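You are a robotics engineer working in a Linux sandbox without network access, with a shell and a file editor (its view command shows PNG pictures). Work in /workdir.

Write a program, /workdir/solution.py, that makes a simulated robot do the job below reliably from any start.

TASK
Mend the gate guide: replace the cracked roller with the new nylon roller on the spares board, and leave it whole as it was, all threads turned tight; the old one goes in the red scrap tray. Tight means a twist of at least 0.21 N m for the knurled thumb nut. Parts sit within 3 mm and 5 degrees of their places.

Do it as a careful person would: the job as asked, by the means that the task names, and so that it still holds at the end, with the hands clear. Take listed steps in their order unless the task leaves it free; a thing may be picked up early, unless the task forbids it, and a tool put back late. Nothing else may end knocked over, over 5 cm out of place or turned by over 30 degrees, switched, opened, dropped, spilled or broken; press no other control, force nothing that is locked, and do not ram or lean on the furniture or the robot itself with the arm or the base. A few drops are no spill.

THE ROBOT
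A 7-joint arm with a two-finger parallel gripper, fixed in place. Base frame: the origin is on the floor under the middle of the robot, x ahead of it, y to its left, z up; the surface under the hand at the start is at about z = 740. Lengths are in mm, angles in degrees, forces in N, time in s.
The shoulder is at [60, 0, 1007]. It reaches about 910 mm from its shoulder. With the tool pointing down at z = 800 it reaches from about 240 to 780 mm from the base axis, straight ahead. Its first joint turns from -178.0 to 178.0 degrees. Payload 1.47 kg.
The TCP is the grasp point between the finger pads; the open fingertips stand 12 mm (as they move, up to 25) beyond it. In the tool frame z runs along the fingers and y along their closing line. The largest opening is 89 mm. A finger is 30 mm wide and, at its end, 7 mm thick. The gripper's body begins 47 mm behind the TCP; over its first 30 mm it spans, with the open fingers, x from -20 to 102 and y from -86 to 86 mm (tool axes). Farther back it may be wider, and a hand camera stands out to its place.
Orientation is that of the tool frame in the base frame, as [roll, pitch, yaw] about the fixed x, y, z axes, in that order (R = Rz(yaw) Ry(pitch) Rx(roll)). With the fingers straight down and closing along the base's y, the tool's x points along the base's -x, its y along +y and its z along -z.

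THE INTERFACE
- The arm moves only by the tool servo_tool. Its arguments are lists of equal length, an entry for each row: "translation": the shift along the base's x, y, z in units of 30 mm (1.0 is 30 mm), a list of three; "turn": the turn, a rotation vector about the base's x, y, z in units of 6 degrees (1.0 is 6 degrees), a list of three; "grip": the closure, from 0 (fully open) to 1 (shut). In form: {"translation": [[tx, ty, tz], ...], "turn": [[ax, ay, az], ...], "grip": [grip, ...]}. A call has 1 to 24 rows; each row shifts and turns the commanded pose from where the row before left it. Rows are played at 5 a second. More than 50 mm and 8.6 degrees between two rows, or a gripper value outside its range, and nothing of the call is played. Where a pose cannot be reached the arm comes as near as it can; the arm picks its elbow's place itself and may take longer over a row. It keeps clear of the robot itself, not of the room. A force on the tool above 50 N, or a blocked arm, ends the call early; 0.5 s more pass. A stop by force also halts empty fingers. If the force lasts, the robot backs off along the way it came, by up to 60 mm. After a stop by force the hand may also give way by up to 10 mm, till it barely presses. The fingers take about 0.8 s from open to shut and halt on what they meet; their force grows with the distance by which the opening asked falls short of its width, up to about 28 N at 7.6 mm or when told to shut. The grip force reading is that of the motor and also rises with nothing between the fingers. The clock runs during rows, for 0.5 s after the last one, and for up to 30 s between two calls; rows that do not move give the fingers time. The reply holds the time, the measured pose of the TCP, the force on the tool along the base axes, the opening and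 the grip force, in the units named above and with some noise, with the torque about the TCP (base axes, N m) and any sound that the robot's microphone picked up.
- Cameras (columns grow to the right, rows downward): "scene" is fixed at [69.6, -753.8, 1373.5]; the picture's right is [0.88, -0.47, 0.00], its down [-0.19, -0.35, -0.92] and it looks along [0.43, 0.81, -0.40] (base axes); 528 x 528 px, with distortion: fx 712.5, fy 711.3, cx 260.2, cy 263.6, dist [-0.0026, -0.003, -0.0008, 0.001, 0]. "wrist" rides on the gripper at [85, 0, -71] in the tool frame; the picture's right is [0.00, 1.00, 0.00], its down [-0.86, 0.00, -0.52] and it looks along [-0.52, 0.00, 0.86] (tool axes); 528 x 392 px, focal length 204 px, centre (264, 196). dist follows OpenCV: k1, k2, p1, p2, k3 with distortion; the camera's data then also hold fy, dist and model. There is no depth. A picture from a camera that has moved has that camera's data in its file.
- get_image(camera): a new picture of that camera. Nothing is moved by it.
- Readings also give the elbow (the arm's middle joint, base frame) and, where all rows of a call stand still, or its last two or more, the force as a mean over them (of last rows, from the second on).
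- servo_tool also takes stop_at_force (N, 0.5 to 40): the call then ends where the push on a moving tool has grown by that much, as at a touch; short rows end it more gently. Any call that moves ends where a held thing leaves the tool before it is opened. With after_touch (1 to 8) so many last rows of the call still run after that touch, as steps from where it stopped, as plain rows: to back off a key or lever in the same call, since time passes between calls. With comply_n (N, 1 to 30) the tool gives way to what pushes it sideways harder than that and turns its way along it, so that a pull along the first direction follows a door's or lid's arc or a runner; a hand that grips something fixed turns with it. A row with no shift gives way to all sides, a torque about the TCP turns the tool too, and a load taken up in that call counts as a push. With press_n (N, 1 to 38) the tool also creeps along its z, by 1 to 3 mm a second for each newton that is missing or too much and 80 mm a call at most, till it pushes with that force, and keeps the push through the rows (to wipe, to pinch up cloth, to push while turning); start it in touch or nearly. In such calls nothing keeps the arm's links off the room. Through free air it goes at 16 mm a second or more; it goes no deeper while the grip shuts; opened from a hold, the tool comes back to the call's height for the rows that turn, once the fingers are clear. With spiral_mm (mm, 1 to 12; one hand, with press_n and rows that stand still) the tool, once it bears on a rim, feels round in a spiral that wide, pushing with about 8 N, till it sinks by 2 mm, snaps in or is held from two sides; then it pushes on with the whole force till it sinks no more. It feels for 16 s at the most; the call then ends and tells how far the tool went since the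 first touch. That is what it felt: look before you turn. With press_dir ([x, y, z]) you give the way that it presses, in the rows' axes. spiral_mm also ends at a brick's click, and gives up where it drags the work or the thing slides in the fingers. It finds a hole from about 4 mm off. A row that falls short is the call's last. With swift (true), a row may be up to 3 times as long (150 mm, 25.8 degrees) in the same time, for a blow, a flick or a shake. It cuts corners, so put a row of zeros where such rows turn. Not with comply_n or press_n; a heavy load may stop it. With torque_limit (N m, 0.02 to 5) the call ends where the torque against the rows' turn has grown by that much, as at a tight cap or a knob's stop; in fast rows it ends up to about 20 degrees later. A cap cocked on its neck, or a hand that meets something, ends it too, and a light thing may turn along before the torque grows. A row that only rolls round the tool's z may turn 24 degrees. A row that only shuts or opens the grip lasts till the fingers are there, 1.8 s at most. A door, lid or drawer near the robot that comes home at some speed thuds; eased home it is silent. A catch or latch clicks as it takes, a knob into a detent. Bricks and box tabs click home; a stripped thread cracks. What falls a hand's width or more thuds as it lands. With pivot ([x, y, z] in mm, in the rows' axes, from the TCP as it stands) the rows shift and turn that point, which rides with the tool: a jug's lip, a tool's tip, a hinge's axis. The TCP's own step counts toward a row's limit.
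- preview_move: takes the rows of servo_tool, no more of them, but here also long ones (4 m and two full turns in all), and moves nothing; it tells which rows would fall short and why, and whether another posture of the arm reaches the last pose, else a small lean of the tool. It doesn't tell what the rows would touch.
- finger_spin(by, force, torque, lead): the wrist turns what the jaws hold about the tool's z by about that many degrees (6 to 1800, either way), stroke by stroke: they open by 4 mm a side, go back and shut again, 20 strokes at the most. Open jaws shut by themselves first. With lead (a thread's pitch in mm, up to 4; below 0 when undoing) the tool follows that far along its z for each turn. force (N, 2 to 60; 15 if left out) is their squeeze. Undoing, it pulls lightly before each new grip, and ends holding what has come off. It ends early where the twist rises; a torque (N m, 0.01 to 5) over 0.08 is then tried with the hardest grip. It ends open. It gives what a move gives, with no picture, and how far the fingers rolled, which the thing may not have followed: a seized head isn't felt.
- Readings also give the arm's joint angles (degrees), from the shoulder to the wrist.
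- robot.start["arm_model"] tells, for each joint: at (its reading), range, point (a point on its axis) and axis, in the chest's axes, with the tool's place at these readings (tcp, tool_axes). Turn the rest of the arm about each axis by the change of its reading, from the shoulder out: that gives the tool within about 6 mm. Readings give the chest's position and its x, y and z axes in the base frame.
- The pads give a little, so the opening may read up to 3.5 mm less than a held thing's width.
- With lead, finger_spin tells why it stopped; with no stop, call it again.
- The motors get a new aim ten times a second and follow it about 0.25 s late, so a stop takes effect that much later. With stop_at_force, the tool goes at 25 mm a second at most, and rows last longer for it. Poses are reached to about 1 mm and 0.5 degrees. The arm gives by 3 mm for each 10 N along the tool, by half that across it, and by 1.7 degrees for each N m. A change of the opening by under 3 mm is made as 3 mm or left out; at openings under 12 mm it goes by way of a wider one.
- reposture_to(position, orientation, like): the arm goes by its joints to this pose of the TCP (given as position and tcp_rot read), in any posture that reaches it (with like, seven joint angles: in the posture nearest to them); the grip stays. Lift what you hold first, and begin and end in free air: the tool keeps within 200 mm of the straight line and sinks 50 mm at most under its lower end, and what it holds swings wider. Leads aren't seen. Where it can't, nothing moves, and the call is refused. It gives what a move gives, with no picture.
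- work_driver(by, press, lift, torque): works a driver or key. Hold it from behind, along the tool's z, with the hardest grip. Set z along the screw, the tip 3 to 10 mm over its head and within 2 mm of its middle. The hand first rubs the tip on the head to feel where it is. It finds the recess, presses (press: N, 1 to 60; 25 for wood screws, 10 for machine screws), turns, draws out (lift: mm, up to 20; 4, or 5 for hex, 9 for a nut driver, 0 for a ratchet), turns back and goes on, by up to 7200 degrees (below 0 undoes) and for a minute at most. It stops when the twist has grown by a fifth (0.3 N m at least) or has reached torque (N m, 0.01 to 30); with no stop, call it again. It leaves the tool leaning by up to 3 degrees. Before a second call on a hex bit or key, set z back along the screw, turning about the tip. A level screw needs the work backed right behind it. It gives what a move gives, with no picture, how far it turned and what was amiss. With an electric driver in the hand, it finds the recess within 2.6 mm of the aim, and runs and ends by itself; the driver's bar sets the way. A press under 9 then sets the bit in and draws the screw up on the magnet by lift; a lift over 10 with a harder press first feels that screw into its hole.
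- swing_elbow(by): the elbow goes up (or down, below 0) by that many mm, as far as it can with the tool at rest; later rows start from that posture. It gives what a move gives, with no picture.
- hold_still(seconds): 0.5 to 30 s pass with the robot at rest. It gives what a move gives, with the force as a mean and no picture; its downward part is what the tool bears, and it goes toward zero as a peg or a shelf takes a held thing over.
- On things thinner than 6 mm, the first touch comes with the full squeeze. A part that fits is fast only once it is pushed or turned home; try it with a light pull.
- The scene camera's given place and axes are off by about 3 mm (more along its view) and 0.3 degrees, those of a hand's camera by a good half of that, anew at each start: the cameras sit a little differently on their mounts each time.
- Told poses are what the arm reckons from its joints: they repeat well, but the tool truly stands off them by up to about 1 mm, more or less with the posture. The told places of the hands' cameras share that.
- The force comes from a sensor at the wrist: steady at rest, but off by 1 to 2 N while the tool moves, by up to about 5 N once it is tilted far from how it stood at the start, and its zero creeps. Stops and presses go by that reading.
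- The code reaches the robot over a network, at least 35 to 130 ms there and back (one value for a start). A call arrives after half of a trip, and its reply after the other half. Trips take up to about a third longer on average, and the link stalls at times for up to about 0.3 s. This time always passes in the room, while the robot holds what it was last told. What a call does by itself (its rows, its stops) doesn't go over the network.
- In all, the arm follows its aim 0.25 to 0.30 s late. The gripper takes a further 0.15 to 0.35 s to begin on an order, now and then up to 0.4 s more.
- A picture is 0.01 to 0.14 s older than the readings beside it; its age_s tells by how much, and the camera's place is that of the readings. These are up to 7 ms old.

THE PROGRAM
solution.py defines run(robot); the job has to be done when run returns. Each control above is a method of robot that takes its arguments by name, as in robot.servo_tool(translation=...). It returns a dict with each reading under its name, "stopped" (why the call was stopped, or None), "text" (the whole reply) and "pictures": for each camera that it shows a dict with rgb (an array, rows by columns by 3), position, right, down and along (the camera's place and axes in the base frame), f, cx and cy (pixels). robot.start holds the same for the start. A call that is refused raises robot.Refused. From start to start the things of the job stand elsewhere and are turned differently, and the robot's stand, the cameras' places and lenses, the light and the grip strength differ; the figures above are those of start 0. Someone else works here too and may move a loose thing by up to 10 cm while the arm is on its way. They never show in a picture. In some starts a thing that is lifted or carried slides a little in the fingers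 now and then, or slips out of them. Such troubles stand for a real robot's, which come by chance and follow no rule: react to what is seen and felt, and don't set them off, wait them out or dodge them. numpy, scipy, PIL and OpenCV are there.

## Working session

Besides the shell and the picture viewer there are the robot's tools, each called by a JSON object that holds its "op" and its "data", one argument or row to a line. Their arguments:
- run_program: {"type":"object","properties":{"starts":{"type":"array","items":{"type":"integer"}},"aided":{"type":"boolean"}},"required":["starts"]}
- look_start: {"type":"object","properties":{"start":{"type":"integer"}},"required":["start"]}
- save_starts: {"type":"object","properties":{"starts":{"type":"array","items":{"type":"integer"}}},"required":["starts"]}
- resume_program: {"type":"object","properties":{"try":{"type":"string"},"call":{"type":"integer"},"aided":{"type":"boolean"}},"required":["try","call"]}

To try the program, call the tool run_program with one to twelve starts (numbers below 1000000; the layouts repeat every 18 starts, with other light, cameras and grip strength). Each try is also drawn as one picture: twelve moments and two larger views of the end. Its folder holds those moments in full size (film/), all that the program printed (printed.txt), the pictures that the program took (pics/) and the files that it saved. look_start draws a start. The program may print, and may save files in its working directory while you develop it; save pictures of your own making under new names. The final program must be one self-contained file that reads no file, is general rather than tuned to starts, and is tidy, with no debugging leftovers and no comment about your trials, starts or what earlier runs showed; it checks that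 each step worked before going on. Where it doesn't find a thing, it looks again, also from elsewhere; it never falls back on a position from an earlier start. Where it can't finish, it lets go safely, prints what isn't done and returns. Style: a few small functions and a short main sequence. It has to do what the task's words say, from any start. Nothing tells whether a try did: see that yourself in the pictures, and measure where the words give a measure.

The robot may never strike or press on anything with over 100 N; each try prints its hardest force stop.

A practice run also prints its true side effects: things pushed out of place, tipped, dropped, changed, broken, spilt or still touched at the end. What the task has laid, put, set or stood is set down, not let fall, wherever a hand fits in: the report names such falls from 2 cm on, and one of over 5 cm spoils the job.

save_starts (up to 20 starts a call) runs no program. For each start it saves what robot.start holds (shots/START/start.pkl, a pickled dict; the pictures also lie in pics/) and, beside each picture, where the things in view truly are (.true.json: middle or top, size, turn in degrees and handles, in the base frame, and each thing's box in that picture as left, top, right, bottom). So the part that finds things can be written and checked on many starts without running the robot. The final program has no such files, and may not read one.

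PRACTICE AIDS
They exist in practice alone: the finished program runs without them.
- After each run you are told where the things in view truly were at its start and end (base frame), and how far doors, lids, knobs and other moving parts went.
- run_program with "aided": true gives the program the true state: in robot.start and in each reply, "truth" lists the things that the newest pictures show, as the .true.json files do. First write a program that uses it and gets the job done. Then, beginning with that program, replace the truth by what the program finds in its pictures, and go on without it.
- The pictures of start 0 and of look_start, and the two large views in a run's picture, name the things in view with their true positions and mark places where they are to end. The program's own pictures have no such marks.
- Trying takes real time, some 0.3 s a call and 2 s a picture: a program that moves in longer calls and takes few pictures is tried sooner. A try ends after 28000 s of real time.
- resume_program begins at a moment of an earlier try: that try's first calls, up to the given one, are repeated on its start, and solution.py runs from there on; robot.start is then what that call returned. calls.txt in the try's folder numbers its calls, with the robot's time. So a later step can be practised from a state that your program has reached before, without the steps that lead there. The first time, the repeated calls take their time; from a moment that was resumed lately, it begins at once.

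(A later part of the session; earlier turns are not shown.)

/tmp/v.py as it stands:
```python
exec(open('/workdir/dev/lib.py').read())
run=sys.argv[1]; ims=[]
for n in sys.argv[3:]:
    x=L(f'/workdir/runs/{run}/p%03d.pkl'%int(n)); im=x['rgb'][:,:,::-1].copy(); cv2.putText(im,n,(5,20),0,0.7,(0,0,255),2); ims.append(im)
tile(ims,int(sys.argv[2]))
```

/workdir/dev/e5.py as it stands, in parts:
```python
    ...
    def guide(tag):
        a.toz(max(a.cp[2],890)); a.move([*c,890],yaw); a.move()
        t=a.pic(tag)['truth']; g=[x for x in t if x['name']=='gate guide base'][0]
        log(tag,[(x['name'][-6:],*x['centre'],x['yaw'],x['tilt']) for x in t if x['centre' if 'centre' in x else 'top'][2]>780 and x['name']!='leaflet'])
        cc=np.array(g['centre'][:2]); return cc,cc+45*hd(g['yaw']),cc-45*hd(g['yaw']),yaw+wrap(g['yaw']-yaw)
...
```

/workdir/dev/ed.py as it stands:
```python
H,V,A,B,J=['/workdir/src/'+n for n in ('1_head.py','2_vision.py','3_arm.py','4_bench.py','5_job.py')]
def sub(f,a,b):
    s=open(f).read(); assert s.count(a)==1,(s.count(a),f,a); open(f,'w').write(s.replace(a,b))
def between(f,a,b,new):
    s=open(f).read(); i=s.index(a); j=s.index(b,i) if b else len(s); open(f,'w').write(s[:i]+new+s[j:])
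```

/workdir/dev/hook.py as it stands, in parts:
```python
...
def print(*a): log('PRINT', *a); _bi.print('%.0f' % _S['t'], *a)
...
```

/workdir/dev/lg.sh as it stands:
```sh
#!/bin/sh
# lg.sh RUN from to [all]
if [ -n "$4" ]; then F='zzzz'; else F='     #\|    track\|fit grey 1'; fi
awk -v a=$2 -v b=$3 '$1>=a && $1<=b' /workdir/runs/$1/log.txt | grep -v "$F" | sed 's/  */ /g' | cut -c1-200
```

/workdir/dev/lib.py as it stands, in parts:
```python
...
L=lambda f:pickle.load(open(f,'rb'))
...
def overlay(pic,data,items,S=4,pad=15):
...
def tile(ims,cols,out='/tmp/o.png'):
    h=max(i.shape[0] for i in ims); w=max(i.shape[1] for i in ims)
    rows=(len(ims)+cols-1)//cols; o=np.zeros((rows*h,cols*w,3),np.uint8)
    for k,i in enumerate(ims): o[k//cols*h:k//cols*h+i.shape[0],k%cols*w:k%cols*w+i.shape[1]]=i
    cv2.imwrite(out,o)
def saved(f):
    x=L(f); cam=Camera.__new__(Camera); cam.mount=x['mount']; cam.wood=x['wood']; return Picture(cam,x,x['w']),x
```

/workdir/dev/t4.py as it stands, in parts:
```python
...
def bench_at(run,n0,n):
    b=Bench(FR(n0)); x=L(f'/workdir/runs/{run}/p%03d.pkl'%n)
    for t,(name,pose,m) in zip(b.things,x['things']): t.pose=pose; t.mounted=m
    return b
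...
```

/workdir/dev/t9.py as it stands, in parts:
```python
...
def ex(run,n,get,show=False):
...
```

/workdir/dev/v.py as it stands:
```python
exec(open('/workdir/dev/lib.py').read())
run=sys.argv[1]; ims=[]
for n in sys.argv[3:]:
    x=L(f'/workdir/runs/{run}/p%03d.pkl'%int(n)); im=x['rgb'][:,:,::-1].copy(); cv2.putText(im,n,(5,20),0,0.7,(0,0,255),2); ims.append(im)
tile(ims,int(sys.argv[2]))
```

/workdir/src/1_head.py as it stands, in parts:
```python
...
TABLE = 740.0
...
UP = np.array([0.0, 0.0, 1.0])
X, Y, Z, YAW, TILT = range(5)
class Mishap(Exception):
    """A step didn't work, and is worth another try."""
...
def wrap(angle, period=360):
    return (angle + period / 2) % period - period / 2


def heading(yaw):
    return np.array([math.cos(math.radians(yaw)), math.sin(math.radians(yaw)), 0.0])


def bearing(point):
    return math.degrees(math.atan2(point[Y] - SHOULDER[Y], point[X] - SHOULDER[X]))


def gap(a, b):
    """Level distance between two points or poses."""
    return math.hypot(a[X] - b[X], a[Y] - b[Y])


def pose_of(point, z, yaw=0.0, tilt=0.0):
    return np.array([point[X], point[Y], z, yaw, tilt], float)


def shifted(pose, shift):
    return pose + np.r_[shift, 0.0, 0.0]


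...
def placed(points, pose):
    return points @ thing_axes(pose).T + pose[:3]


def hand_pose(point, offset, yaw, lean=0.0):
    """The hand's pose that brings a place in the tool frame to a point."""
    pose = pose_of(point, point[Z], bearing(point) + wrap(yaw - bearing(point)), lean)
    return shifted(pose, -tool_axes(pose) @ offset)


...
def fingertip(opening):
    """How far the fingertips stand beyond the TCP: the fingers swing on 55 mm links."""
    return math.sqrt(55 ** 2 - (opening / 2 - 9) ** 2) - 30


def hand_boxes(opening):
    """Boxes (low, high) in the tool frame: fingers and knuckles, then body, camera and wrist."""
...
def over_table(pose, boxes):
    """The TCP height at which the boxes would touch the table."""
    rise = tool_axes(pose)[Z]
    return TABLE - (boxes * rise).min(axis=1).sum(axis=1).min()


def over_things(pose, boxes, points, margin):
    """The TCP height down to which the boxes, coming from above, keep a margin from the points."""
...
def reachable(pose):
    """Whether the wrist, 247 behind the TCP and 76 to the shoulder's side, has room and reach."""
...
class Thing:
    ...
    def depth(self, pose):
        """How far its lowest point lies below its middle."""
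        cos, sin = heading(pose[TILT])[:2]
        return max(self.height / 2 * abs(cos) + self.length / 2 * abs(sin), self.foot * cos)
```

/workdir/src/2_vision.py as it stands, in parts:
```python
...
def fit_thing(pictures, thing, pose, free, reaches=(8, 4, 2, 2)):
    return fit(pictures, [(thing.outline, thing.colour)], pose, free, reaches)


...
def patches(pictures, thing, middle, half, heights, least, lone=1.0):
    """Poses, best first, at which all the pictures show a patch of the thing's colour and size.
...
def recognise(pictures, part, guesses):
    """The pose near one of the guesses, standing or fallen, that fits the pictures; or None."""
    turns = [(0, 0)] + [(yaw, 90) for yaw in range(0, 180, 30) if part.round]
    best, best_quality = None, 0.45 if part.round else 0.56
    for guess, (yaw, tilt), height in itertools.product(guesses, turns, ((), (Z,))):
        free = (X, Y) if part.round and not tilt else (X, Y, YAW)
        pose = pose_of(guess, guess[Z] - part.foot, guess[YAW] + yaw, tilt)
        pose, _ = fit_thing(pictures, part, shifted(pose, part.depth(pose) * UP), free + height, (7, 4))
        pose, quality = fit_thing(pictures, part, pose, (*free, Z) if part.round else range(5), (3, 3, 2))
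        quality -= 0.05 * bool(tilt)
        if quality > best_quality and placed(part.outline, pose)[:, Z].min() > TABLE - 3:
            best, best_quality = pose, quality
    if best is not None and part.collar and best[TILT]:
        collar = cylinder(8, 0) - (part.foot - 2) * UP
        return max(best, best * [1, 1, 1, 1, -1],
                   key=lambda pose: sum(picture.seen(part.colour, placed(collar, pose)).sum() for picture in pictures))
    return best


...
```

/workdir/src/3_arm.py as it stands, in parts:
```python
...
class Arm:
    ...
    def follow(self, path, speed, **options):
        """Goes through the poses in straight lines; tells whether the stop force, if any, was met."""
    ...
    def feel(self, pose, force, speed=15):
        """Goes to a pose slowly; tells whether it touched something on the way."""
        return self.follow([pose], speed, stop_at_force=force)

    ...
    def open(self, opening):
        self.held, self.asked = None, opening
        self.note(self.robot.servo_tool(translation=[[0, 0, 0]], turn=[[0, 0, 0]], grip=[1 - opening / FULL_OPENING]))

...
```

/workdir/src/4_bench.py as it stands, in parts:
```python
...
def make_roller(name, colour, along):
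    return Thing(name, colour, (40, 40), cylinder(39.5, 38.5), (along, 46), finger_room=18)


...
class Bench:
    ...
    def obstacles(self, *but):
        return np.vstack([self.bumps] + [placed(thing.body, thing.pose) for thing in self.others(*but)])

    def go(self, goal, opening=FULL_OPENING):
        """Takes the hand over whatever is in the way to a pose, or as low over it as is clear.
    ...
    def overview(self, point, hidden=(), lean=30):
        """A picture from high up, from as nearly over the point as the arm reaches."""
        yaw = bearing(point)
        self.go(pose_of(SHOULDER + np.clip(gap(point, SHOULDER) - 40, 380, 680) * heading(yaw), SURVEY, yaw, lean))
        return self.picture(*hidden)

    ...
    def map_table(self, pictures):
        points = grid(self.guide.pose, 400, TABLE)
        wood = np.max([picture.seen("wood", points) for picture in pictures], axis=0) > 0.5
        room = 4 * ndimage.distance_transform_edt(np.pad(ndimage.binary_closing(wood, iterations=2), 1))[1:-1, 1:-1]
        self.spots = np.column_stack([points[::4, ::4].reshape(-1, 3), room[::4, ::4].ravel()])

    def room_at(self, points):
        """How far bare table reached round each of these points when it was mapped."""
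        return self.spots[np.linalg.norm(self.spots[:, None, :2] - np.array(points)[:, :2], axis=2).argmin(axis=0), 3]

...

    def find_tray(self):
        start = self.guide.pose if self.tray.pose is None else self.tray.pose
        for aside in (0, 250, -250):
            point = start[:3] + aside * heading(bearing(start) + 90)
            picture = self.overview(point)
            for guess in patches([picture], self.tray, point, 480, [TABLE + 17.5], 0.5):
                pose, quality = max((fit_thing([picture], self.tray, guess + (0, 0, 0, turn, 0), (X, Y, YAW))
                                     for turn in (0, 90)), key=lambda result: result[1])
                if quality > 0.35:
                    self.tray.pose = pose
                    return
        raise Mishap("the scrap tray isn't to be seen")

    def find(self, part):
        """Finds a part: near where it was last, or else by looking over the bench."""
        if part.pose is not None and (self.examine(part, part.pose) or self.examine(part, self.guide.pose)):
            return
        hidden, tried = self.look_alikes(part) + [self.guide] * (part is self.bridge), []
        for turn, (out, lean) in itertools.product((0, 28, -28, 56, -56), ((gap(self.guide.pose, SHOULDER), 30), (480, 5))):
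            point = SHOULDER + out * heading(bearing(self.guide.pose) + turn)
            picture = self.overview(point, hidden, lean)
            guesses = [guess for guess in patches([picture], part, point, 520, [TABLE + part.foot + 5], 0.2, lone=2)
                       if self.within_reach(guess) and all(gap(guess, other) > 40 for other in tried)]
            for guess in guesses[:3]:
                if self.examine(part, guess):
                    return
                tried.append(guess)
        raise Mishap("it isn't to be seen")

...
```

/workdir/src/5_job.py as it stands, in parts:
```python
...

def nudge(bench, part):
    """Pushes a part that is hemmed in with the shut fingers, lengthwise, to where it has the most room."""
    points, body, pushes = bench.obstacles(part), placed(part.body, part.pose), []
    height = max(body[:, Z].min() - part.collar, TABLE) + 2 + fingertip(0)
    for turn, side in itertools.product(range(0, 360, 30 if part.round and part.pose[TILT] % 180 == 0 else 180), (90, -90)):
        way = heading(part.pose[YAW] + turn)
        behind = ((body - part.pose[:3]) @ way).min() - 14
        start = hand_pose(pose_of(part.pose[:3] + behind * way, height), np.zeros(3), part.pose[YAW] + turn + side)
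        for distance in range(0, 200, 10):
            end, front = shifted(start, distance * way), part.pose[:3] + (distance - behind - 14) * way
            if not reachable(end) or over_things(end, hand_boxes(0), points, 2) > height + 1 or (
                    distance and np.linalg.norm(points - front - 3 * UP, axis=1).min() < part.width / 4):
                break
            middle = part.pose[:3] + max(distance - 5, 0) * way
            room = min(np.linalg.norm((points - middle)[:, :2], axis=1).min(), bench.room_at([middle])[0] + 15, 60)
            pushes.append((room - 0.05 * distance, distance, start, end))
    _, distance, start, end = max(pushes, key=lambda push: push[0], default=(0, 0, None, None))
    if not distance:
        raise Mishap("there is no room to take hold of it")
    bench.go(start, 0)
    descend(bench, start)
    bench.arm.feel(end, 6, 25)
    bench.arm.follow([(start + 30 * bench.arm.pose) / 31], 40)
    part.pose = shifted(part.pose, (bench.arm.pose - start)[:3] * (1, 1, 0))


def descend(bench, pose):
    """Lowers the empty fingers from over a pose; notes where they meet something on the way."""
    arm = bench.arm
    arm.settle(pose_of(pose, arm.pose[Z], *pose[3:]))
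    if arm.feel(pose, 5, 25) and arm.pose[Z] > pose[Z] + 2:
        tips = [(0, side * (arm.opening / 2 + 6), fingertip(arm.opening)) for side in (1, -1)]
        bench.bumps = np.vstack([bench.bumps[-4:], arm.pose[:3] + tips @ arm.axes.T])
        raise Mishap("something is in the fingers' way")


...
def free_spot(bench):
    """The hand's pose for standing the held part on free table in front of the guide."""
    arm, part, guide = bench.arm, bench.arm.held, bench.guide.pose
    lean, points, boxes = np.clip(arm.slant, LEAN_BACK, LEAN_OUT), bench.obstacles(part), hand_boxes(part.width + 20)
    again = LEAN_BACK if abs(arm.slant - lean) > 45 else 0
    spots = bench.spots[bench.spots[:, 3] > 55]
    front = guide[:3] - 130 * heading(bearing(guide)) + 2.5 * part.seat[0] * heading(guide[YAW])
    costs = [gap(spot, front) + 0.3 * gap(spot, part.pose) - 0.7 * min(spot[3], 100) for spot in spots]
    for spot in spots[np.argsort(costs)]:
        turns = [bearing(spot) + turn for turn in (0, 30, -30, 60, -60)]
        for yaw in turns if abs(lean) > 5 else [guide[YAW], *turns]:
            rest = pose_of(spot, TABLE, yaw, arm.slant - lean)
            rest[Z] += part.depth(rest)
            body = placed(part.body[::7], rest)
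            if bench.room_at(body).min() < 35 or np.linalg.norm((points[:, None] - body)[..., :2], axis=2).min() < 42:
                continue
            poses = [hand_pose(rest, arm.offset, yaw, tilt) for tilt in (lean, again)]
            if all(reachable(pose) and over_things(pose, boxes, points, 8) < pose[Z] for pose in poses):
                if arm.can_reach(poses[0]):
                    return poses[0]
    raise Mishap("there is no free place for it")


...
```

{"op": "run_program", "data": {
  "starts": [4,6,7,8],
  "aided": true
}}

```text
start 4: the program ran to its end; ended at 1212 s after 569 calls; force stops 0; side effects: none; picture: runs/018_start4/film.png
truly, at the start (base frame, mm): gate guide base middle [534.0, 249.0, 789.0], turned -106.0 degrees; nylon roller middle [547.0, 293.0, 786.0], turned -106.0 degrees; roller spacer middle [547.0, 293.0, 812.0], turned -106.0 degrees; nylon roller middle [518.0, 543.0, 775.0], turned 48.0 degrees; roller spacer middle [522.0, 206.0, 812.0], turned -106.0 degrees; guide bridge middle [534.0, 249.0, 823.0], turned -106.0 degrees; knurled thumb nut middle [547.0, 293.0, 835.0], turned -106.0 degrees; knurled thumb nut middle [522.0, 206.0, 835.0], turned -106.0 degrees; cracked roller middle [522.0, 206.0, 786.0], turned -106.0 degrees; guide scrap top [576.0, -35.0, 744.0], turned -71.0 degrees
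truly, at the end (base frame, mm): gate guide base middle [533.0, 250.0, 789.0], turned -105.0 degrees; nylon roller middle [545.0, 293.0, 786.0], turned -105.0 degrees; roller spacer middle [546.0, 293.0, 812.0], turned -105.0 degrees; nylon roller middle [530.0, 583.0, 775.0], turned 41.0 degrees; roller spacer middle [522.0, 206.0, 812.0], turned -106.0 degrees; guide bridge middle [448.0, 223.0, 744.0], turned -96.0 degrees; knurled thumb nut middle [418.0, 330.0, 748.0], turned 47.0 degrees; knurled thumb nut middle [406.0, 75.0, 748.0], turned 175.0 degrees; cracked roller middle [522.0, 206.0, 786.0], turned -106.0 degrees; guide scrap top [576.0, -35.0, 744.0], turned -71.0 degrees
596 off bridge: the fingers don't hold it
668 on bridge: the fingers don't hold it
698 off bridge: the fingers don't hold it
753 on bridge: the fingers don't hold it
852 off bridge: the fingers don't hold it
909 on bridge: the fingers don't hold it
946 on bridge: the fingers don't hold it
1035 off bridge: the fingers don't hold it
1103 on bridge: it met no seat
1163 off bridge: the fingers don't hold it
1173 off bridge: there is no room to take hold of it
1184 off bridge: there is no room to take hold of it
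1194 off bridge: there is no room to take hold of it
1206 off bridge: there is no room to take hold of it
1212 END False

start 6: the program ran to its end; ended at 1143 s after 430 calls; force stops 0; side effects: none; picture: runs/018_start6/film.png
truly, at the start (base frame, mm): gate guide base middle [595.0, 207.0, 789.0], turned -126.0 degrees; nylon roller middle [621.0, 244.0, 786.0], turned -126.0 degrees; roller spacer middle [621.0, 244.0, 812.0], turned -126.0 degrees; nylon roller middle [574.0, 523.0, 775.0], turned 46.0 degrees; roller spacer middle [568.0, 171.0, 812.0], turned -126.0 degrees; guide bridge middle [595.0, 207.0, 823.0], turned -126.0 degrees; knurled thumb nut middle [621.0, 244.0, 835.0], turned -126.0 degrees; knurled thumb nut middle [568.0, 171.0, 835.0], turned -126.0 degrees; cracked roller middle [568.0, 171.0, 786.0], turned -126.0 degrees; guide scrap top [613.0, -14.0, 744.0], turned -76.0 degrees; red scrap tray middle [613.0, -14.0, 757.0], turned -76.0 degrees
truly, at the end (base frame, mm): gate guide base middle [594.0, 207.0, 789.0], turned -126.0 degrees; nylon roller middle [621.0, 244.0, 786.0], turned -126.0 degrees; roller spacer middle [621.0, 244.0, 812.0], turned -126.0 degrees; nylon roller middle [574.0, 523.0, 775.0], turned 46.0 degrees; roller spacer middle [568.0, 171.0, 812.0], turned -126.0 degrees; guide bridge middle [508.0, 197.0, 750.0], turned -126.0 degrees; knurled thumb nut middle [516.0, 288.0, 748.0], turned -6.0 degrees; knurled thumb nut middle [436.0, 65.0, 748.0], turned -165.0 degrees; cracked roller middle [568.0, 171.0, 786.0], turned -126.0 degrees; guide scrap top [613.0, -14.0, 744.0], turned -76.0 degrees; red scrap tray middle [613.0, -14.0, 757.0], turned -76.0 degrees
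328 new: it isn't to be seen
582 new: it isn't to be seen
1096 off bridge: the fingers don't hold it
1105 off bridge: there is no room to take hold of it
1116 off bridge: there is no room to take hold of it
1126 off bridge: there is no room to take hold of it
1137 off bridge: there is no room to take hold of it
1143 END False

start 7: the program ran to its end; ended at 974 s after 408 calls; force stops 0; side effects: none; picture: runs/018_start7/film.png
truly, at the start (base frame, mm): gate guide base middle [498.0, 334.0, 789.0], turned -76.0 degrees; nylon roller middle [487.0, 378.0, 786.0], turned -76.0 degrees; roller spacer middle [487.0, 378.0, 812.0], turned -76.0 degrees; nylon roller middle [539.0, 507.0, 775.0], turned 167.0 degrees; roller spacer middle [508.0, 291.0, 812.0], turned -76.0 degrees; guide bridge middle [498.0, 334.0, 823.0], turned -76.0 degrees; knurled thumb nut middle [487.0, 378.0, 835.0], turned -76.0 degrees; knurled thumb nut middle [508.0, 291.0, 835.0], turned -76.0 degrees; cracked roller middle [508.0, 291.0, 786.0], turned -76.0 degrees; guide scrap top [569.0, 10.0, 744.0], turned -97.0 degrees
truly, at the end (base frame, mm): gate guide base middle [497.0, 334.0, 789.0], turned -76.0 degrees; nylon roller middle [487.0, 378.0, 786.0], turned -76.0 degrees; roller spacer middle [487.0, 378.0, 812.0], turned -76.0 degrees; nylon roller middle [539.0, 507.0, 775.0], turned 167.0 degrees; roller spacer middle [508.0, 291.0, 812.0], turned -76.0 degrees; guide bridge middle [458.0, 307.0, 756.0], turned 120.0 degrees; knurled thumb nut middle [370.0, 371.0, 748.0], turned 169.0 degrees; knurled thumb nut middle [416.0, 142.0, 748.0], turned -109.0 degrees; cracked roller middle [508.0, 291.0, 786.0], turned -76.0 degrees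; guide scrap top [569.0, 10.0, 744.0], turned -97.0 degrees
581 off bridge: the fingers don't hold it
644 on bridge: the fingers don't hold it
742 off bridge: the fingers don't hold it
806 on bridge: the fingers don't hold it
860 off bridge: the fingers don't hold it
913 on bridge: the fingers don't hold it
931 on bridge: there is no room to take hold of it
943 on bridge: there is no room to take hold of it
954 on bridge: there is no room to take hold of it
966 on bridge: there is no room to take hold of it
974 END False

start 8: the program ran to its end; ended at 690 s after 212 calls; force stops 0; side effects: none; picture: runs/018_start8/film.png
truly, at the start (base frame, mm): gate guide base middle [578.0, 247.0, 789.0], turned -74.0 degrees; nylon roller middle [565.0, 290.0, 786.0], turned -74.0 degrees; roller spacer middle [565.0, 290.0, 812.0], turned -74.0 degrees; nylon roller middle [602.0, 484.0, 775.0], turned 148.0 degrees; roller spacer middle [590.0, 203.0, 812.0], turned -74.0 degrees; guide bridge middle [578.0, 247.0, 823.0], turned -74.0 degrees; knurled thumb nut middle [565.0, 290.0, 835.0], turned -74.0 degrees; knurled thumb nut middle [590.0, 203.0, 835.0], turned -74.0 degrees; cracked roller middle [590.0, 203.0, 786.0], turned -74.0 degrees; guide scrap top [661.0, 28.0, 744.0], turned -91.0 degrees; red scrap tray middle [661.0, 28.0, 757.0], turned -91.0 degrees
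truly, at the end (base frame, mm): gate guide base middle [577.0, 246.0, 789.0], turned -74.0 degrees; nylon roller middle [565.0, 290.0, 786.0], turned -74.0 degrees; roller spacer middle [565.0, 290.0, 812.0], turned -73.0 degrees; nylon roller middle [602.0, 484.0, 775.0], turned 148.0 degrees; roller spacer middle [590.0, 203.0, 812.0], turned -75.0 degrees; guide bridge middle [508.0, 218.0, 744.0], turned 104.0 degrees; knurled thumb nut middle [418.0, 295.0, 748.0], turned 144.0 degrees; knurled thumb nut middle [482.0, 86.0, 748.0], turned -53.0 degrees; cracked roller middle [590.0, 203.0, 786.0], turned -75.0 degrees; guide scrap top [661.0, 28.0, 744.0], turned -91.0 degrees
560 off bridge: the fingers don't hold it
630 on bridge: the fingers don't hold it
650 on bridge: there is no room to take hold of it
661 on bridge: there is no room to take hold of it
672 on bridge: there is no room to take hold of it
683 on bridge: there is no room to take hold of it
690 END False
```

```bash
cd /workdir && dev/lg.sh 018_start6 55 100 | cut -c1-220 | awk '!s[$3 $4 $5]++' | head -20; for r in "018_start4 1160 1175" "018_start6 1094 1106" "018_start7 910 932" "018_start8 628 651"; do echo; dev/lg.sh $r | grep "find\|PRINT\|nudge\|plan\|pic" | cut -c1-200; done; echo; dev/lg.sh 018_start4 1080 1104 all | cut -c1-170 | tail -22
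```

```text
 59.1 pic 12 examine call 40
 62.7 pic 13 examine call 43
 62.7 < patches new roller = ([575.45 524.02 796. 0. 0. ] [555.45 500.02 760. 0. 0. ]) cpu 0.0
 73.7 pic 14 examine call 46
 77.2 pic 15 examine call 49
 82.7 pic 16 examine call 52
 86.1 pic 17 examine call 55
 94.6 pic 18 overview call 58
 98.0 pic 19 examine call 61

1161.8 PRINT DROP bridge at [-52. 79. 819.]
1163.2 PRINT off bridge: the fingers don't hold it
1164.6 > find bridge[443.25 220.37 796.5 85.1 0. ]
1169.0 pic 86 examine call 547
1172.6 pic 87 examine call 550
1172.6 < find bridge[446.74 224.03 744. 84.32 0. ] = None TRUTH [448.0, 223.0, 744.0] -96.0 180 cpu 2.1
1172.6 < plan_grasp bridge[446.74 224.03 744. 84.32 0. ] = None TRUTH [448.0, 223.0, 744.0] -96.0 180 cpu 2.6
1172.6 > nudge bridge[446.74 224.03 744. 84.32 0. ]
1172.6 PRINT off bridge: there is no room to take hold of it
1172.6 > find bridge[446.74 224.03 744. 84.32 0. ]

1094.7 PRINT DROP bridge at [-67. 74. 826.]
1096.1 PRINT off bridge: the fingers don't hold it
1097.4 > find bridge[495.38 197.08 804.6 74.6 -0.1 ]
1101.7 pic 105 examine call 408
1105.0 pic 106 examine call 411
1105.0 < find bridge[508.72 197.24 744. 54.37 0. ] = None TRUTH [508.0, 197.0, 750.0] -126.0 24 cpu 1.8
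1105.0 < plan_grasp bridge[508.72 197.24 744. 54.37 0. ] = None TRUTH [508.0, 197.0, 750.0] -126.0 24 cpu 2.5
1105.0 > nudge bridge[508.72 197.24 744. 54.37 0. ]
1105.0 PRINT off bridge: there is no room to take hold of it
1105.0 > find bridge[508.72 197.24 744. 54.37 0. ]

 911.7 PRINT DROP bridge at [ 0. -0. 874.]
 913.0 PRINT on bridge: the fingers don't hold it
 914.2 > find bridge[496.93 335.59 852.1 103.4 0.2 ]
 918.9 pic 60 examine call 380
 922.5 pic 61 examine call 383
 927.3 pic 62 examine call 386
 930.7 pic 63 examine call 389
 930.7 < find bridge[457.36 307.97 756. 120.48 0. ] = None TRUTH [458.0, 307.0, 756.0] 120.0 0 cpu 4.6
 930.7 < plan_grasp bridge[457.36 307.97 756. 120.48 0. ] = None TRUTH [458.0, 307.0, 756.0] 120.0 0 cpu 3.2
 930.7 > nudge bridge[457.36 307.97 756. 120.48 0. ]
 930.7 PRINT on bridge: there is no room to take hold of it
 930.7 > find bridge[457.36 307.97 756. 120.48 0. ]

 629.1 PRINT DROP bridge at [ -1. 19. 874.]
 630.5 PRINT on bridge: the fingers don't hold it
 631.8 > find bridge[558.49 239.27 851.7 110.9 0.1 ]
 637.2 pic 29 examine call 184
 640.6 pic 30 examine call 187
 646.1 pic 31 examine call 190
 649.6 pic 32 examine call 193
 649.6 < find bridge[508.16 217.4 744. 104.41 0. ] = None TRUTH [508.0, 218.0, 744.0] 104.0 180 cpu 5.0
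 649.6 < plan_grasp bridge[508.16 217.4 744. 104.41 0. ] = None TRUTH [508.0, 218.0, 744.0] 104.0 180 cpu 2.6
 649.6 > nudge bridge[508.16 217.4 744. 104.41 0. ]
 649.6 PRINT on bridge: there is no room to take hold of it
 649.6 > find bridge[508.16 217.4 744. 104.41 0. ]

1085.2 pic 78 close_look call 485
1085.2 fit grey 1 from [533.03 250.73 746. 74.98 0. ] by [-0.38 0.22 0. -0.22 0. ] q 0.77 
1085.2 track [532.95 250.56 746. 74.98 0. ] like 0.89
1085.2 track [532.95 250.56 746. 74.98 0. ] like 0.89
1085.2 > pick_up bridge[390.07 202.39 744. 91.78 0. ]
1088.0 #486 servo_ 9 [389.6, 202.4, 784.9] [179.5, 0.3, 91.7] F [0.5, -0.3, 0.0] Mz -0.01 w 51.9 j [5, -2, -58] 
1089.1 pic 79 pick_up call 488
1089.1 fit grey 1 from [390.07 202.39 744. 91.78 0. ] by [ 0.22 -0.15 0. 0. 0. ] q 0.95 
1090.8 #489 servo_ 4 5 [390.4, 202.8, 766.2] [-179.8, 0.0, 91.7] F [0.5, -0.4, -0.4] Mz -0.01 w 51.9 j [5, -1, -59] 
1092.2 #490 servo_ 1 [390.3, 202.7, 766.1] [-179.9, 0.0, 92.0] F [0.7, 0.1, 0.0] Mz 0.02 w 32.1 j [5, -2, -59] 
1092.2 < pick_up bridge[390.28 202.24 744. 91.78 0. ] = None TRUTH [390.0, 201.0, 744.0] -88.0 180 cpu 0.3
1092.2 > slide_on bridge[390.28 202.24 744. 91.78 0. ]
1094.0 #491 servo_ 5 9 [389.8, 202.2, 788.2] [-179.8, 0.0, 92.0] F [0.1, -0.4, -2.9] Mz -0.01 w 32.1 j [5, -1, -60] 
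1097.0 #492 servo_ 12 [533.3, 250.8, 873.7] [179.9, -0.3, 74.8] F [0.2, -0.4, -2.7] Mz 0.0 w 32.1 j [3, -1, -46] 
1098.0 #493 servo_ 2 [533.3, 250.8, 868.5] [-179.7, 0.0, 74.8] F [0.3, -0.2, -2.6] Mz 0.0 w 32.1 j [3, -1, -46] 
1100.7 #494 servo_ 8 4 [533.2, 251.5, 845.0] [179.8, 0.2, 75.3] F [0.0, -0.6, 0.0] Mz 0.0 w 39.6 j [3, -2, -46] 
1101.5 #495 servo_ 1 [533.2, 251.5, 845.0] [179.8, 0.2, 75.3] F [0.2, -0.3, -0.2] Mz 0.0 w 39.6 j [3, -2, -46] 
1101.5 PRINT DROP bridge at [ 1. 0. 845.]
1102.8 #496 servo_ 1 [533.3, 251.5, 845.0] [179.7, 0.2, 75.3] F [0.4, -0.4, -0.2] Mz -0.02 w 32.1 j [3, -2, -46] 
1102.8 PRINT on bridge: it met no seat
1102.8 < free_spot = [390.04 202.83 766.1 91.52 0. ] cpu 0.1
1102.8 > set_down [390.04 202.83 766.1 91.52 0. ]
```

```bash
cd /workdir && python3 dev/v.py 018_start4 1 87 && cp /tmp/o.png /tmp/a.png && python3 dev/v.py 018_start6 1 106 && cp /tmp/o.png /tmp/b.png && python3 dev/v.py 018_start7 1 62 && cp /tmp/o.png /tmp/c.png && python3 dev/v.py 018_start8 1 31 && cp /tmp/o.png /tmp/d.png && python3 dev/v.py 018_start6 2 12 13 && python3 -c "
import cv2,numpy as np
r=lambda n:cv2.imread('/tmp/%s.png'%n)
o=r('o'); cv2.imwrite('/tmp/o.png',np.vstack([np.hstack([r('a'),r('b'),o[:,:528]]),np.hstack([r('c'),r('d'),o[:,528:]])]))"
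```

```text
(no output)
```

View /tmp/o.png

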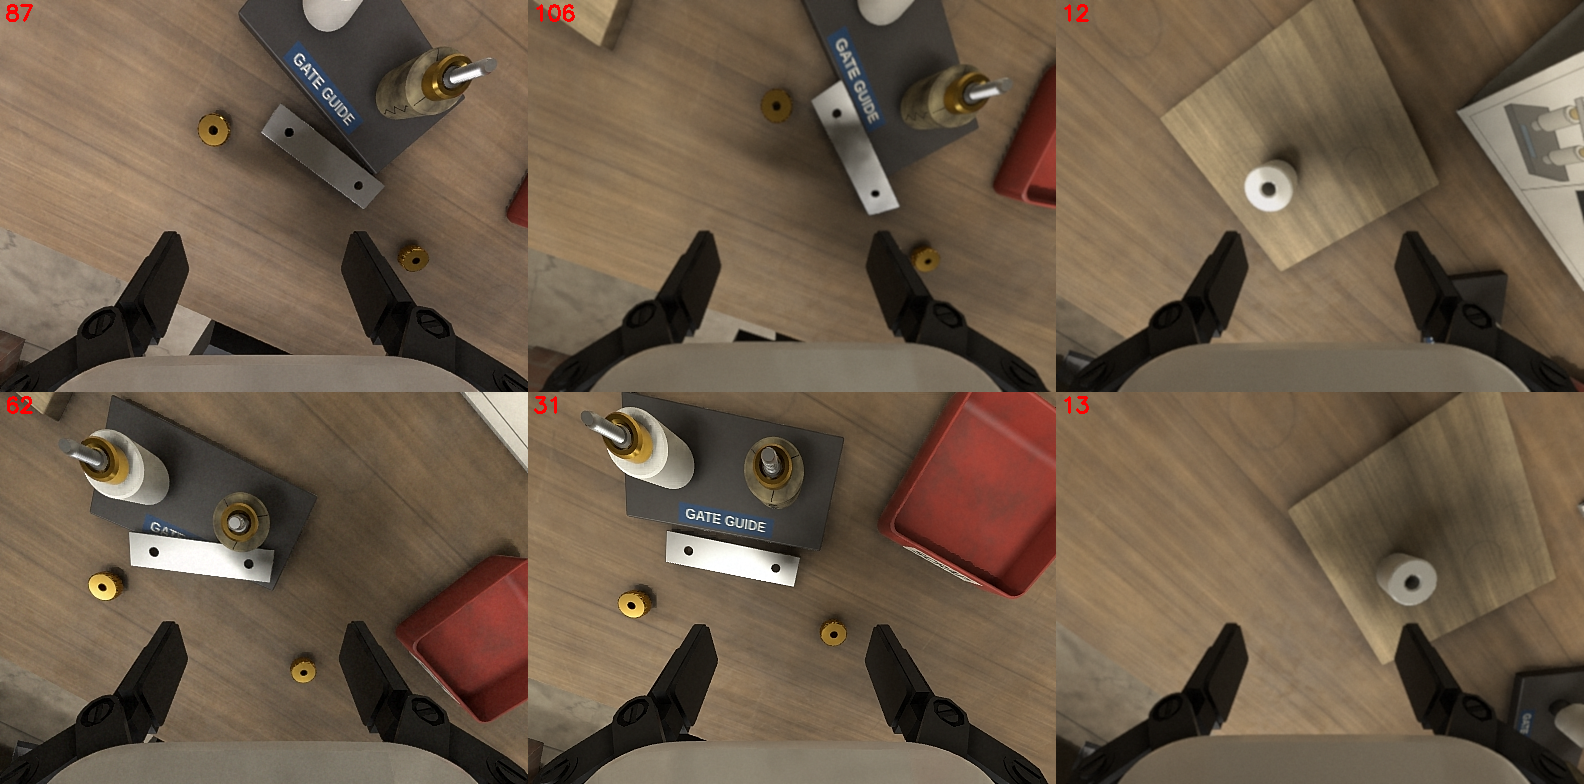

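```bash
cd /workdir && dev/lg.sh 018_start6 50 63 | cut -c1-220; dev/lg.sh 017_start6 58 75 | cut -c1-200 | awk '!s[$3 $4 $5]++'; cat > /tmp/c.py <<'EOF'
exec(open('/workdir/dev/t9.py').read())
ps=[saved('/workdir/runs/018_start6/p%03d.pkl'%k) for k in (12,13)]; pics=[p for p,x in ps]; part=make_roller('n','white',0)
for g in ([575.45,524.02,796,0,0],[574,523,775,0,0],[574,523,765,0,0],[570,528,760,0,0]):
    Q.clear(); print(recognise(pics,part,[np.array(g,float)]),[(p,round(q,2)) for p,q in Q[:4]])
pose=np.array([574,523,775.,0,0]); g=lambda a:np.dstack([np.clip(a*255,0,255).astype(np.uint8)]*3)
tile([overlay(p,dict(rgb=im),[(part.outline,'white',pose)],S=4,pad=20) for p,x in ps for im in (x['rgb'],g(p.edges['white']+.1),g(p.masks['white']))],3)
EOF
python3 /tmp/c.py
```

```text
 50.7 pic 10 overview call 34
 50.7 < patches tray = ([619.45 -15.98 757.5 102. 0. ]) cpu 0.4
 50.7 fit red 1 from [619.45 -15.98 757.5 102. 0. ] by [-2.77 3.89 0. 1.86 0. ] q 0.39 
 50.7 fit red 1 from [619.45 -15.98 757.5 192. 0. ] by [-15.58 6.37 0. 1.46 0. ] q 0.58 
 50.7 < find_tray = None cpu 0.7
 50.7 > find new roller
 53.4 pic 11 overview call 37
 53.4 < patches new roller = ([571.45 544.02 765. 0. 0. ] [591.45 204.02 765. 0. 0. ] [1051.45 -163.98 765. 0. 0. ] [567.45 512.02 765. 0. 0. ]) cpu 0.0
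 59.1 pic 12 examine call 40
 62.7 pic 13 examine call 43
 62.7 < patches new roller = ([575.45 524.02 796. 0. 0. ] [555.45 500.02 760. 0. 0. ]) cpu 0.0
 58.0 pic 11 overview call 37
 58.0 < patches tray = ([619.11 -16.22 757.5 102. 0. ]) cpu 0.3
 58.0 fit red 1 from [619.11 -16.22 757.5 102. 0. ] by [-2.25 3.61 0. 1.97 0. ] q 0.37 
 58.0 < find_tray = None cpu 0.6
 58.0 > find new roller
 60.6 pic 12 overview call 40
 60.6 < patches new roller = ([575.11 543.78 765. 0. 0. ] [587.11 199.78 765. 0. 0. ] [1059.11 -168.22 765. 0. 0. ] [563.11 515.78 765. 0. 0. ]) cpu 0.0
 66.1 pic 13 examine call 43
 69.8 pic 14 examine call 46
 69.8 hyp [574.59 523.78 774.6 0. 0. ] q 0.79
 69.8 hyp [574.53 523.77 774.73 0. 0. ] q 0.78
 69.8 < find new roller[574.59 523.78 775. 0. 0. ] = None TRUTH [574.0, 523.0, 775.0] 46.0 0 cpu 2.2
 69.8 > lay_aside thumb nut[621.52 244.22 838. 54.07 0. ]
 69.8 > unscrew thumb nut[621.52 244.22 838. 54.07 0. ]
 69.8 > rise_of thumb nut[621.52 244.22 838. 54.07 0. ]
None [(array([570.81, 523.63, 796.  ,   0.  ,   0.  ]), np.float64(0.2)), (array([571.54, 523.47, 801.01,   0.  ,   0.  ]), np.float64(0.26)), (array([574.07, 523.13, 810.59,   0.  ,   0.  ]), np.float64(0.31)), (array([574.31, 523.46, 814.73,   0.  ,   0.  ]), np.float64(0.36))]
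[574.56 523.81 774.62   0.     0.  ] [(array([574.5 , 523.85, 775.  ,   0.  ,   0.  ]), np.float64(0.78)), (array([574.56, 523.81, 774.62,   0.  ,   0.  ]), np.float64(0.78)), (array([574.51, 523.8 , 774.73,   0.  ,   0.  ]), np.float64(0.78)), (array([574.56, 523.81, 774.62,   0.  ,   0.  ]), np.float64(0.78))]
[574.56 523.81 774.62   0.     0.  ] [(array([575.64, 519.37, 765.  ,   0.  ,   0.  ]), np.float64(0.18)), (array([574.56, 523.81, 774.62,   0.  ,   0.  ]), np.float64(0.78)), (array([574.51, 523.8 , 774.71,   0.  ,   0.  ]), np.float64(0.78)), (array([574.56, 523.81, 774.62,   0.  ,   0.  ]), np.float64(0.78))]
[574.56 523.81 774.62   0.     0.  ] [(array([568.5 , 524.13, 760.  ,   0.  ,   0.  ]), np.float64(0.17)), (array([572.43, 524.  , 770.48,   0.  ,   0.  ]), np.float64(0.4)), (array([574.43, 523.8 , 774.66,   0.  ,   0.  ]), np.float64(0.77)), (array([574.56, 523.81, 774.62,   0.  ,   0.  ]), np.float64(0.78))]
```

View /tmp/o.png

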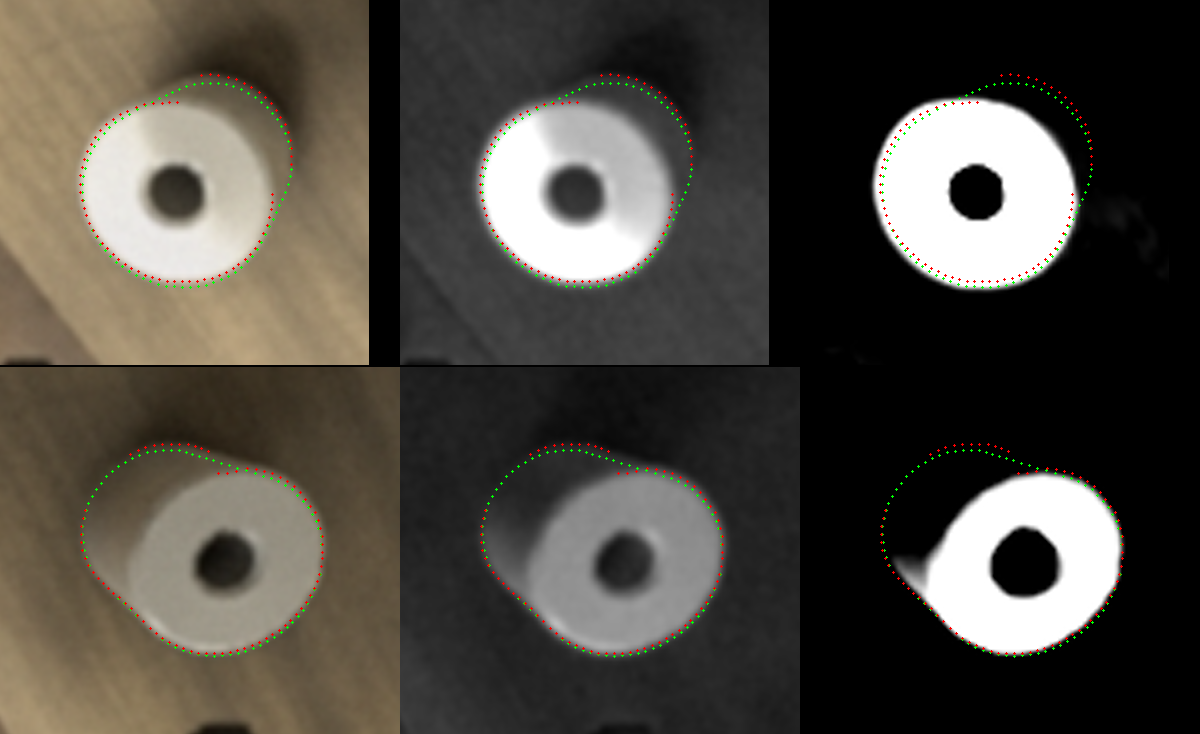

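```bash
cd /workdir && cat > /tmp/c.py <<'EOF'
exec(open('/workdir/dev/t9.py').read())
def full_bench(run,n):
    n0=int(run.split('start')[1])%18; b=bench_at(run,n0,n); ps=[]
    for k in range(14):
        x=L(f'/workdir/runs/{run}/p%03d.pkl'%k)
        if x['tag']=='survey': ps.append(k)
    b.map_table([saved(f'/workdir/runs/{run}/p%03d.pkl'%k)[0] for k in [ps[0]-1]+ps]); b.arm.can_reach=lambda p:True
    return b
for run,n in (('018_start4',88),('018_start6',107),('018_start7',64),('018_start8',33)):
    b=full_bench(run,n); part=b.bridge; print(run,part.pose)
    points, body = b.obstacles(part), placed(part.body, part.pose)
    height = max(body[:, Z].min() - part.collar, TABLE) + 2 + fingertip(0)
    for turn, side in itertools.product((0,180), (90, -90)):
        way = heading(part.pose[YAW] + turn)
        behind = ((body - part.pose[:3]) @ way).min() - 14
        start = hand_pose(pose_of(part.pose[:3] + behind * way, height), np.zeros(3), part.pose[YAW] + turn + side); out=[]
        for distance in range(0, 200, 20):
            end, front = shifted(start, distance * way), part.pose[:3] + (distance - behind - 14) * way
            middle = part.pose[:3] + max(distance - 5, 0) * way
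            bad=[k for k,bx in enumerate(hand_boxes(0)) if over_things(end,bx[None],points,2)>height+1]
            out.append('%s%s%s %d/%d'%('' if reachable(end) else 'R',bad or '','F' if np.linalg.norm(points - front - 3 * UP, axis=1).min()<8 else '',np.linalg.norm((points - middle)[:, :2], axis=1).min(), b.room_at([middle])[0]))
        print('  ',turn,side,round(start[YAW]-bearing(start)),' | '.join(out))
EOF
python3 /tmp/c.py;  python3 dev/v.py 018_start6 2 10 11
```

```text
018_start4 [446.74 224.03 744.    84.32   0.  ]
   0 90 154  26/20 | F 28/23 |  32/26 |  24/34 |  7/40 |  3/44 |  15/50 |  33/58 | [0, 2] 52/51 | [0, 2] 62/48
   0 -90 -26  26/20 | F 28/23 | [5] 32/26 | [5] 24/34 | [5] 7/40 | [5] 3/44 |  15/50 | [5] 33/58 | [0, 2, 5] 52/51 | [0, 2, 5] 62/48
   180 90 -43 [0, 2, 5] 26/20 | [5] 24/14 | [5] 21/28 | [5] 19/29 | [5] 30/36 | [5] 48/60 | [5] 31/73 |  16/87 |  11/84 |  19/63
   180 -90 137 [0, 2] 26/20 |  24/14 |  21/28 |  19/29 |  30/36 |  48/60 |  31/73 |  16/87 |  11/84 | R 19/63
018_start6 [508.72 197.24 744.    54.37   0.  ]
   0 90 126  14/8 |  14/16 | [0] 13/12 | [0, 2] 14/8 | [0, 2] 14/17 | [0, 1, 2] 14/14 | [0, 1, 2, 3] 14/12 | [0, 1, 2, 3] 15/8 | [0, 2, 3] 15/20 | [0, 2] 25/28
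   0 -90 -54  14/8 |  14/16 | [2] 13/12 | [0, 2, 5] 14/8 | [0, 2, 5] 14/17 | [0, 2, 3, 5] 14/14 | [0, 1, 2, 3, 5] 14/12 | [0, 1, 2, 3] 15/8 | [0, 1, 2, 5] 15/20 | [0, 2, 5] 25/28
   180 90 -64 [0, 1, 2, 5] 14/8 | [0, 1, 2, 3] 13/20 | [0, 1, 2, 3, 5] 13/24 | [0, 2, 3, 5] 23/25 | [0, 2, 3, 5]F 41/46 | [0, 2, 5] 42/67 | [2] 24/48 |  8/53 |  3/50 |  15/53
   180 -90 116 [0, 2, 3] 14/8 | [0, 1, 2, 3] 13/20 | [0, 1, 2, 3] 13/24 | [0, 1, 2] 23/25 | [0, 1, 2]F 41/46 | [0, 2] 42/67 | [0] 24/48 |  8/53 |  3/50 |  15/53
018_start7 [457.36 307.97 756.   120.48   0.  ]
   0 90 -178 R 2/0 | R[1] 3/0 | R[0, 1, 2, 3] 4/12 | R[2, 3] 11/8 | R[3] 16/20 | R 22/16 | R 28/28 | R 37/48 | R 53/56 | R 71/79
   0 -90 2 [4] 2/0 | [3, 4, 5] 3/0 | [0, 1, 2, 3, 4, 5] 4/12 | [0, 1, 4, 5] 11/8 | [1, 4] 16/20 | [5] 22/16 | [5] 28/28 | [5] 37/48 | [5] 53/56 |  71/79
   180 90 -16  2/0 | [5] 2/0 | [5] 3/0 | [5] 1/0 | [4] 4/0 | [1, 4, 5] 13/17 | [0, 1, 2, 3, 4, 5] 32/32 | [2, 3, 4, 5] 51/53 | [3, 4] 71/68 |  68/65
   180 -90 164 R 2/0 | R 2/0 | R 3/0 | R 1/0 | R 4/0 | R[3] 13/17 | R[0, 1, 2, 3] 32/32 | R[0, 1] 51/53 | R[1] 71/68 | R 68/65
018_start8 [508.16 217.4  744.   104.41   0.  ]
   0 90 178 R 23/23 | R 23/32 | R 23/28 | R 22/20 | R 22/16 | R 21/28 | R 23/29 | R 37/36 | R 54/70 | R 73/82
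   0 -90 -2  23/23 | [5] 23/32 | [5] 23/28 | [5] 22/20 | [5] 22/16 | [5] 21/28 | [5] 23/29 | [5] 37/36 | [5] 54/70 |  73/82
   180 90 -20 [5] 23/23 | [5] 24/28 | [5] 24/32 | [5] 25/21 | [5] 25/26 | [5] 27/45 | [5] 39/56 | [5] 44/48 |  50/48 |  45/49
   180 -90 160 R 23/23 | R 24/28 | R 24/32 | R 25/21 | R 25/26 | R 27/45 | R 39/56 | R 44/48 | R 50/48 | R 45/49
```

View /tmp/o.png

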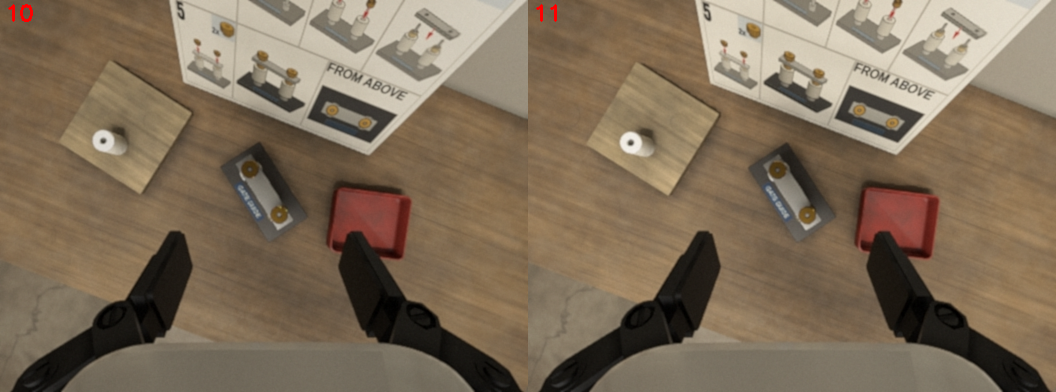

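```bash
cd /workdir && cat > /tmp/e.py <<'EOF'
exec(open('/workdir/dev/ed.py').read())
between(J,'def nudge(','def descend(','''def plan_push(bench, part):
    """The shut fingers' first and last pose for a push, lengthwise, to where the part has most room."""
    points, body, boxes, pushes = bench.obstacles(part), placed(part.body, part.pose), hand_boxes(0), []
    turns = range(0, 360, 45 if part.round and part.pose[TILT] % 180 == 0 else 180)
    hands = ((90, 0), (-90, 0), (0, 0), (180, 0), (90, 30), (-90, 30))
    for turn, (side, lean), aside in itertools.product(turns, hands, (0, 9, -9)):
        yaw = part.pose[YAW] + turn
        way, half = heading(yaw), ((body - part.pose[:3]) @ heading(yaw)).max()
        behind = part.pose[:3] - (half + 21) * way + aside * heading(yaw + 90)
        start = hand_pose(behind, (-lean / 2.5, 0, fingertip(0)), yaw + side, lean)
        start[Z] = over_table(start, boxes[:4]) + max(part.pose[Z] - part.depth(part.pose) - TABLE, 0) + 2
        for distance in range(-10, 190, 10):
            end, middle = shifted(start, (distance + 10) * way), part.pose[:3] + distance * way
            blocked = distance > 0 and np.linalg.norm(points - middle - half * way - 3 * UP, axis=1).min() < 7
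            if blocked or not reachable(end) or over_things(end, boxes, points, 2) > end[Z] + 1:
                break
            room = min(np.linalg.norm((points - middle)[:, :2], axis=1).min(), bench.room_at([middle])[0] + 15, 55)
            if distance > 10:
                pushes.append((room - 0.03 * distance - 0.3 * abs(aside) - 0.1 * lean, start, end))
    if not pushes:
        raise Mishap("there is no room to take hold of it")
    return max(pushes, key=lambda push: push[0])[1:]


def nudge(bench, part):
    """Pushes a part that is hemmed in out into the open."""
    arm, (start, end) = bench.arm, plan_push(bench, part)
    bench.go(start, 0)
    descend(bench, start)
    arm.feel(end, 6, 25)
    part.pose = shifted(part.pose, (arm.pose - start)[:3] * (1, 1, 0))
    arm.follow([shifted(arm.pose, (start - end)[:3] * 5 / gap(start, end))], 40)


''')
sub(J,'''    front = guide[:3] - 130 * heading(bearing(guide)) + 2.5 * part.seat[0] * heading(guide[YAW])
''','''    ahead = math.copysign(90, wrap(bearing(guide) - guide[YAW])) + guide[YAW]
    front = guide[:3] - 150 * heading(ahead) + 2.5 * part.seat[0] * heading(guide[YAW])
''')
sub(V,'''    for guess, (yaw, tilt), height in itertools.product(guesses, turns, ((), (Z,))):
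        free = (X, Y) if part.round and not tilt else (X, Y, YAW)
        pose = pose_of(guess, guess[Z] - part.foot, guess[YAW] + yaw, tilt)
''','''    starts = ((0, ()), (0, (Z,)), (part.height / 2, ()))            # a guess may be the lit top alone
    for guess, (yaw, tilt), (lower, height) in itertools.product(guesses, turns, starts):
        free = (X, Y) if part.round and not tilt else (X, Y, YAW)
        pose = pose_of(guess, guess[Z] - part.foot - lower, guess[YAW] + yaw, tilt)
''')
sub(B,'[TABLE + part.foot + 5], 0.2, lone=2)','[TABLE + part.height + 5], 0.2, lone=2)')
between(B,'    def find_tray(self):','    def find(self, part):','''    def find_tray(self):
        """Looks for the tray round the guide, and measures it from over it."""
        for aside in (0, 0, 250, 0, -250, 0):
            point = self.guide.pose if self.tray.pose is None else self.tray.pose
            point = point[:3] + aside * heading(bearing(point) + 90)
            picture = self.overview(point)
            for guess in patches([picture], self.tray, point, 480, [TABLE + 17.5], 0.5)[:1]:
                self.tray.pose, quality = max((fit_thing([picture], self.tray, guess + (0, 0, 0, turn, 0), (X, Y, YAW))
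                                               for turn in (0, 90)), key=lambda result: result[1])
                if quality > 0.35 and gap(self.tray.pose, point) < 120:
                    return
        raise Mishap("the scrap tray isn't to be seen")

''')
EOF
python3 /tmp/e.py; cat >> dev/t9.py <<'EOF'
def full_bench(run,n):
    n0=int(run.split('start')[1])%18; b=bench_at(run,n0,n); ps=[]
    for k in range(14):
        x=L(f'/workdir/runs/{run}/p%03d.pkl'%k)
        if x['tag']=='survey': ps.append(k)
    b.map_table([saved(f'/workdir/runs/{run}/p%03d.pkl'%k)[0] for k in [ps[0]-1]+ps]); b.arm.can_reach=lambda p:True
    return b
EOF
cat > /tmp/c.py <<'EOF'
exec(open('/workdir/dev/t9.py').read())
for run,n in (('018_start4',88),('018_start6',107),('018_start7',64),('018_start8',33)):
    b=full_bench(run,n); part=b.bridge; t=time.time(); s,e=plan_push(b,part); print(run,part.pose,s,e,gap(s,e),time.time()-t)
ex('018_start6',12,lambda b:(setattr(b.new,'pose',np.array([571.,544,765,0,0])),b.new)[1])
EOF
python3 /tmp/c.py
```

```text
018_start4 [446.74 224.03 744.    84.32   0.  ] [464.51 311.7  766.26 -95.68   0.  ] [453.61 202.24 766.26 -95.68   0.  ] 109.99999999999999 0.8886127471923828
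018_start6 [508.72 197.24 744.    54.37   0.  ] [553.25 274.82 766.26 144.37   0.  ] [512.47 217.92 766.26 144.37   0.  ] 70.00000000000001 2.152557849884033
018_start7 [457.36 307.97 756.   120.48   0.  ] [412.21 384.67 778.26 -59.52   0.  ] [427.43 358.82 778.26 -59.52   0.  ] 30.000000000000014 1.3545284271240234
018_start8 [508.16 217.4  744.   104.41   0.  ] [530.31 131.2  766.26 104.41   0.  ] [488.   295.85 766.26 104.41   0.  ] 169.99999999999997 3.329829692840576
018_start6 12 new roller [574.56 523.81 775.     0.     0.  ] False truth ([574.0, 523.0, 775.0], 46.0, 0) q true 0.78 false 0.17 4.0s
```

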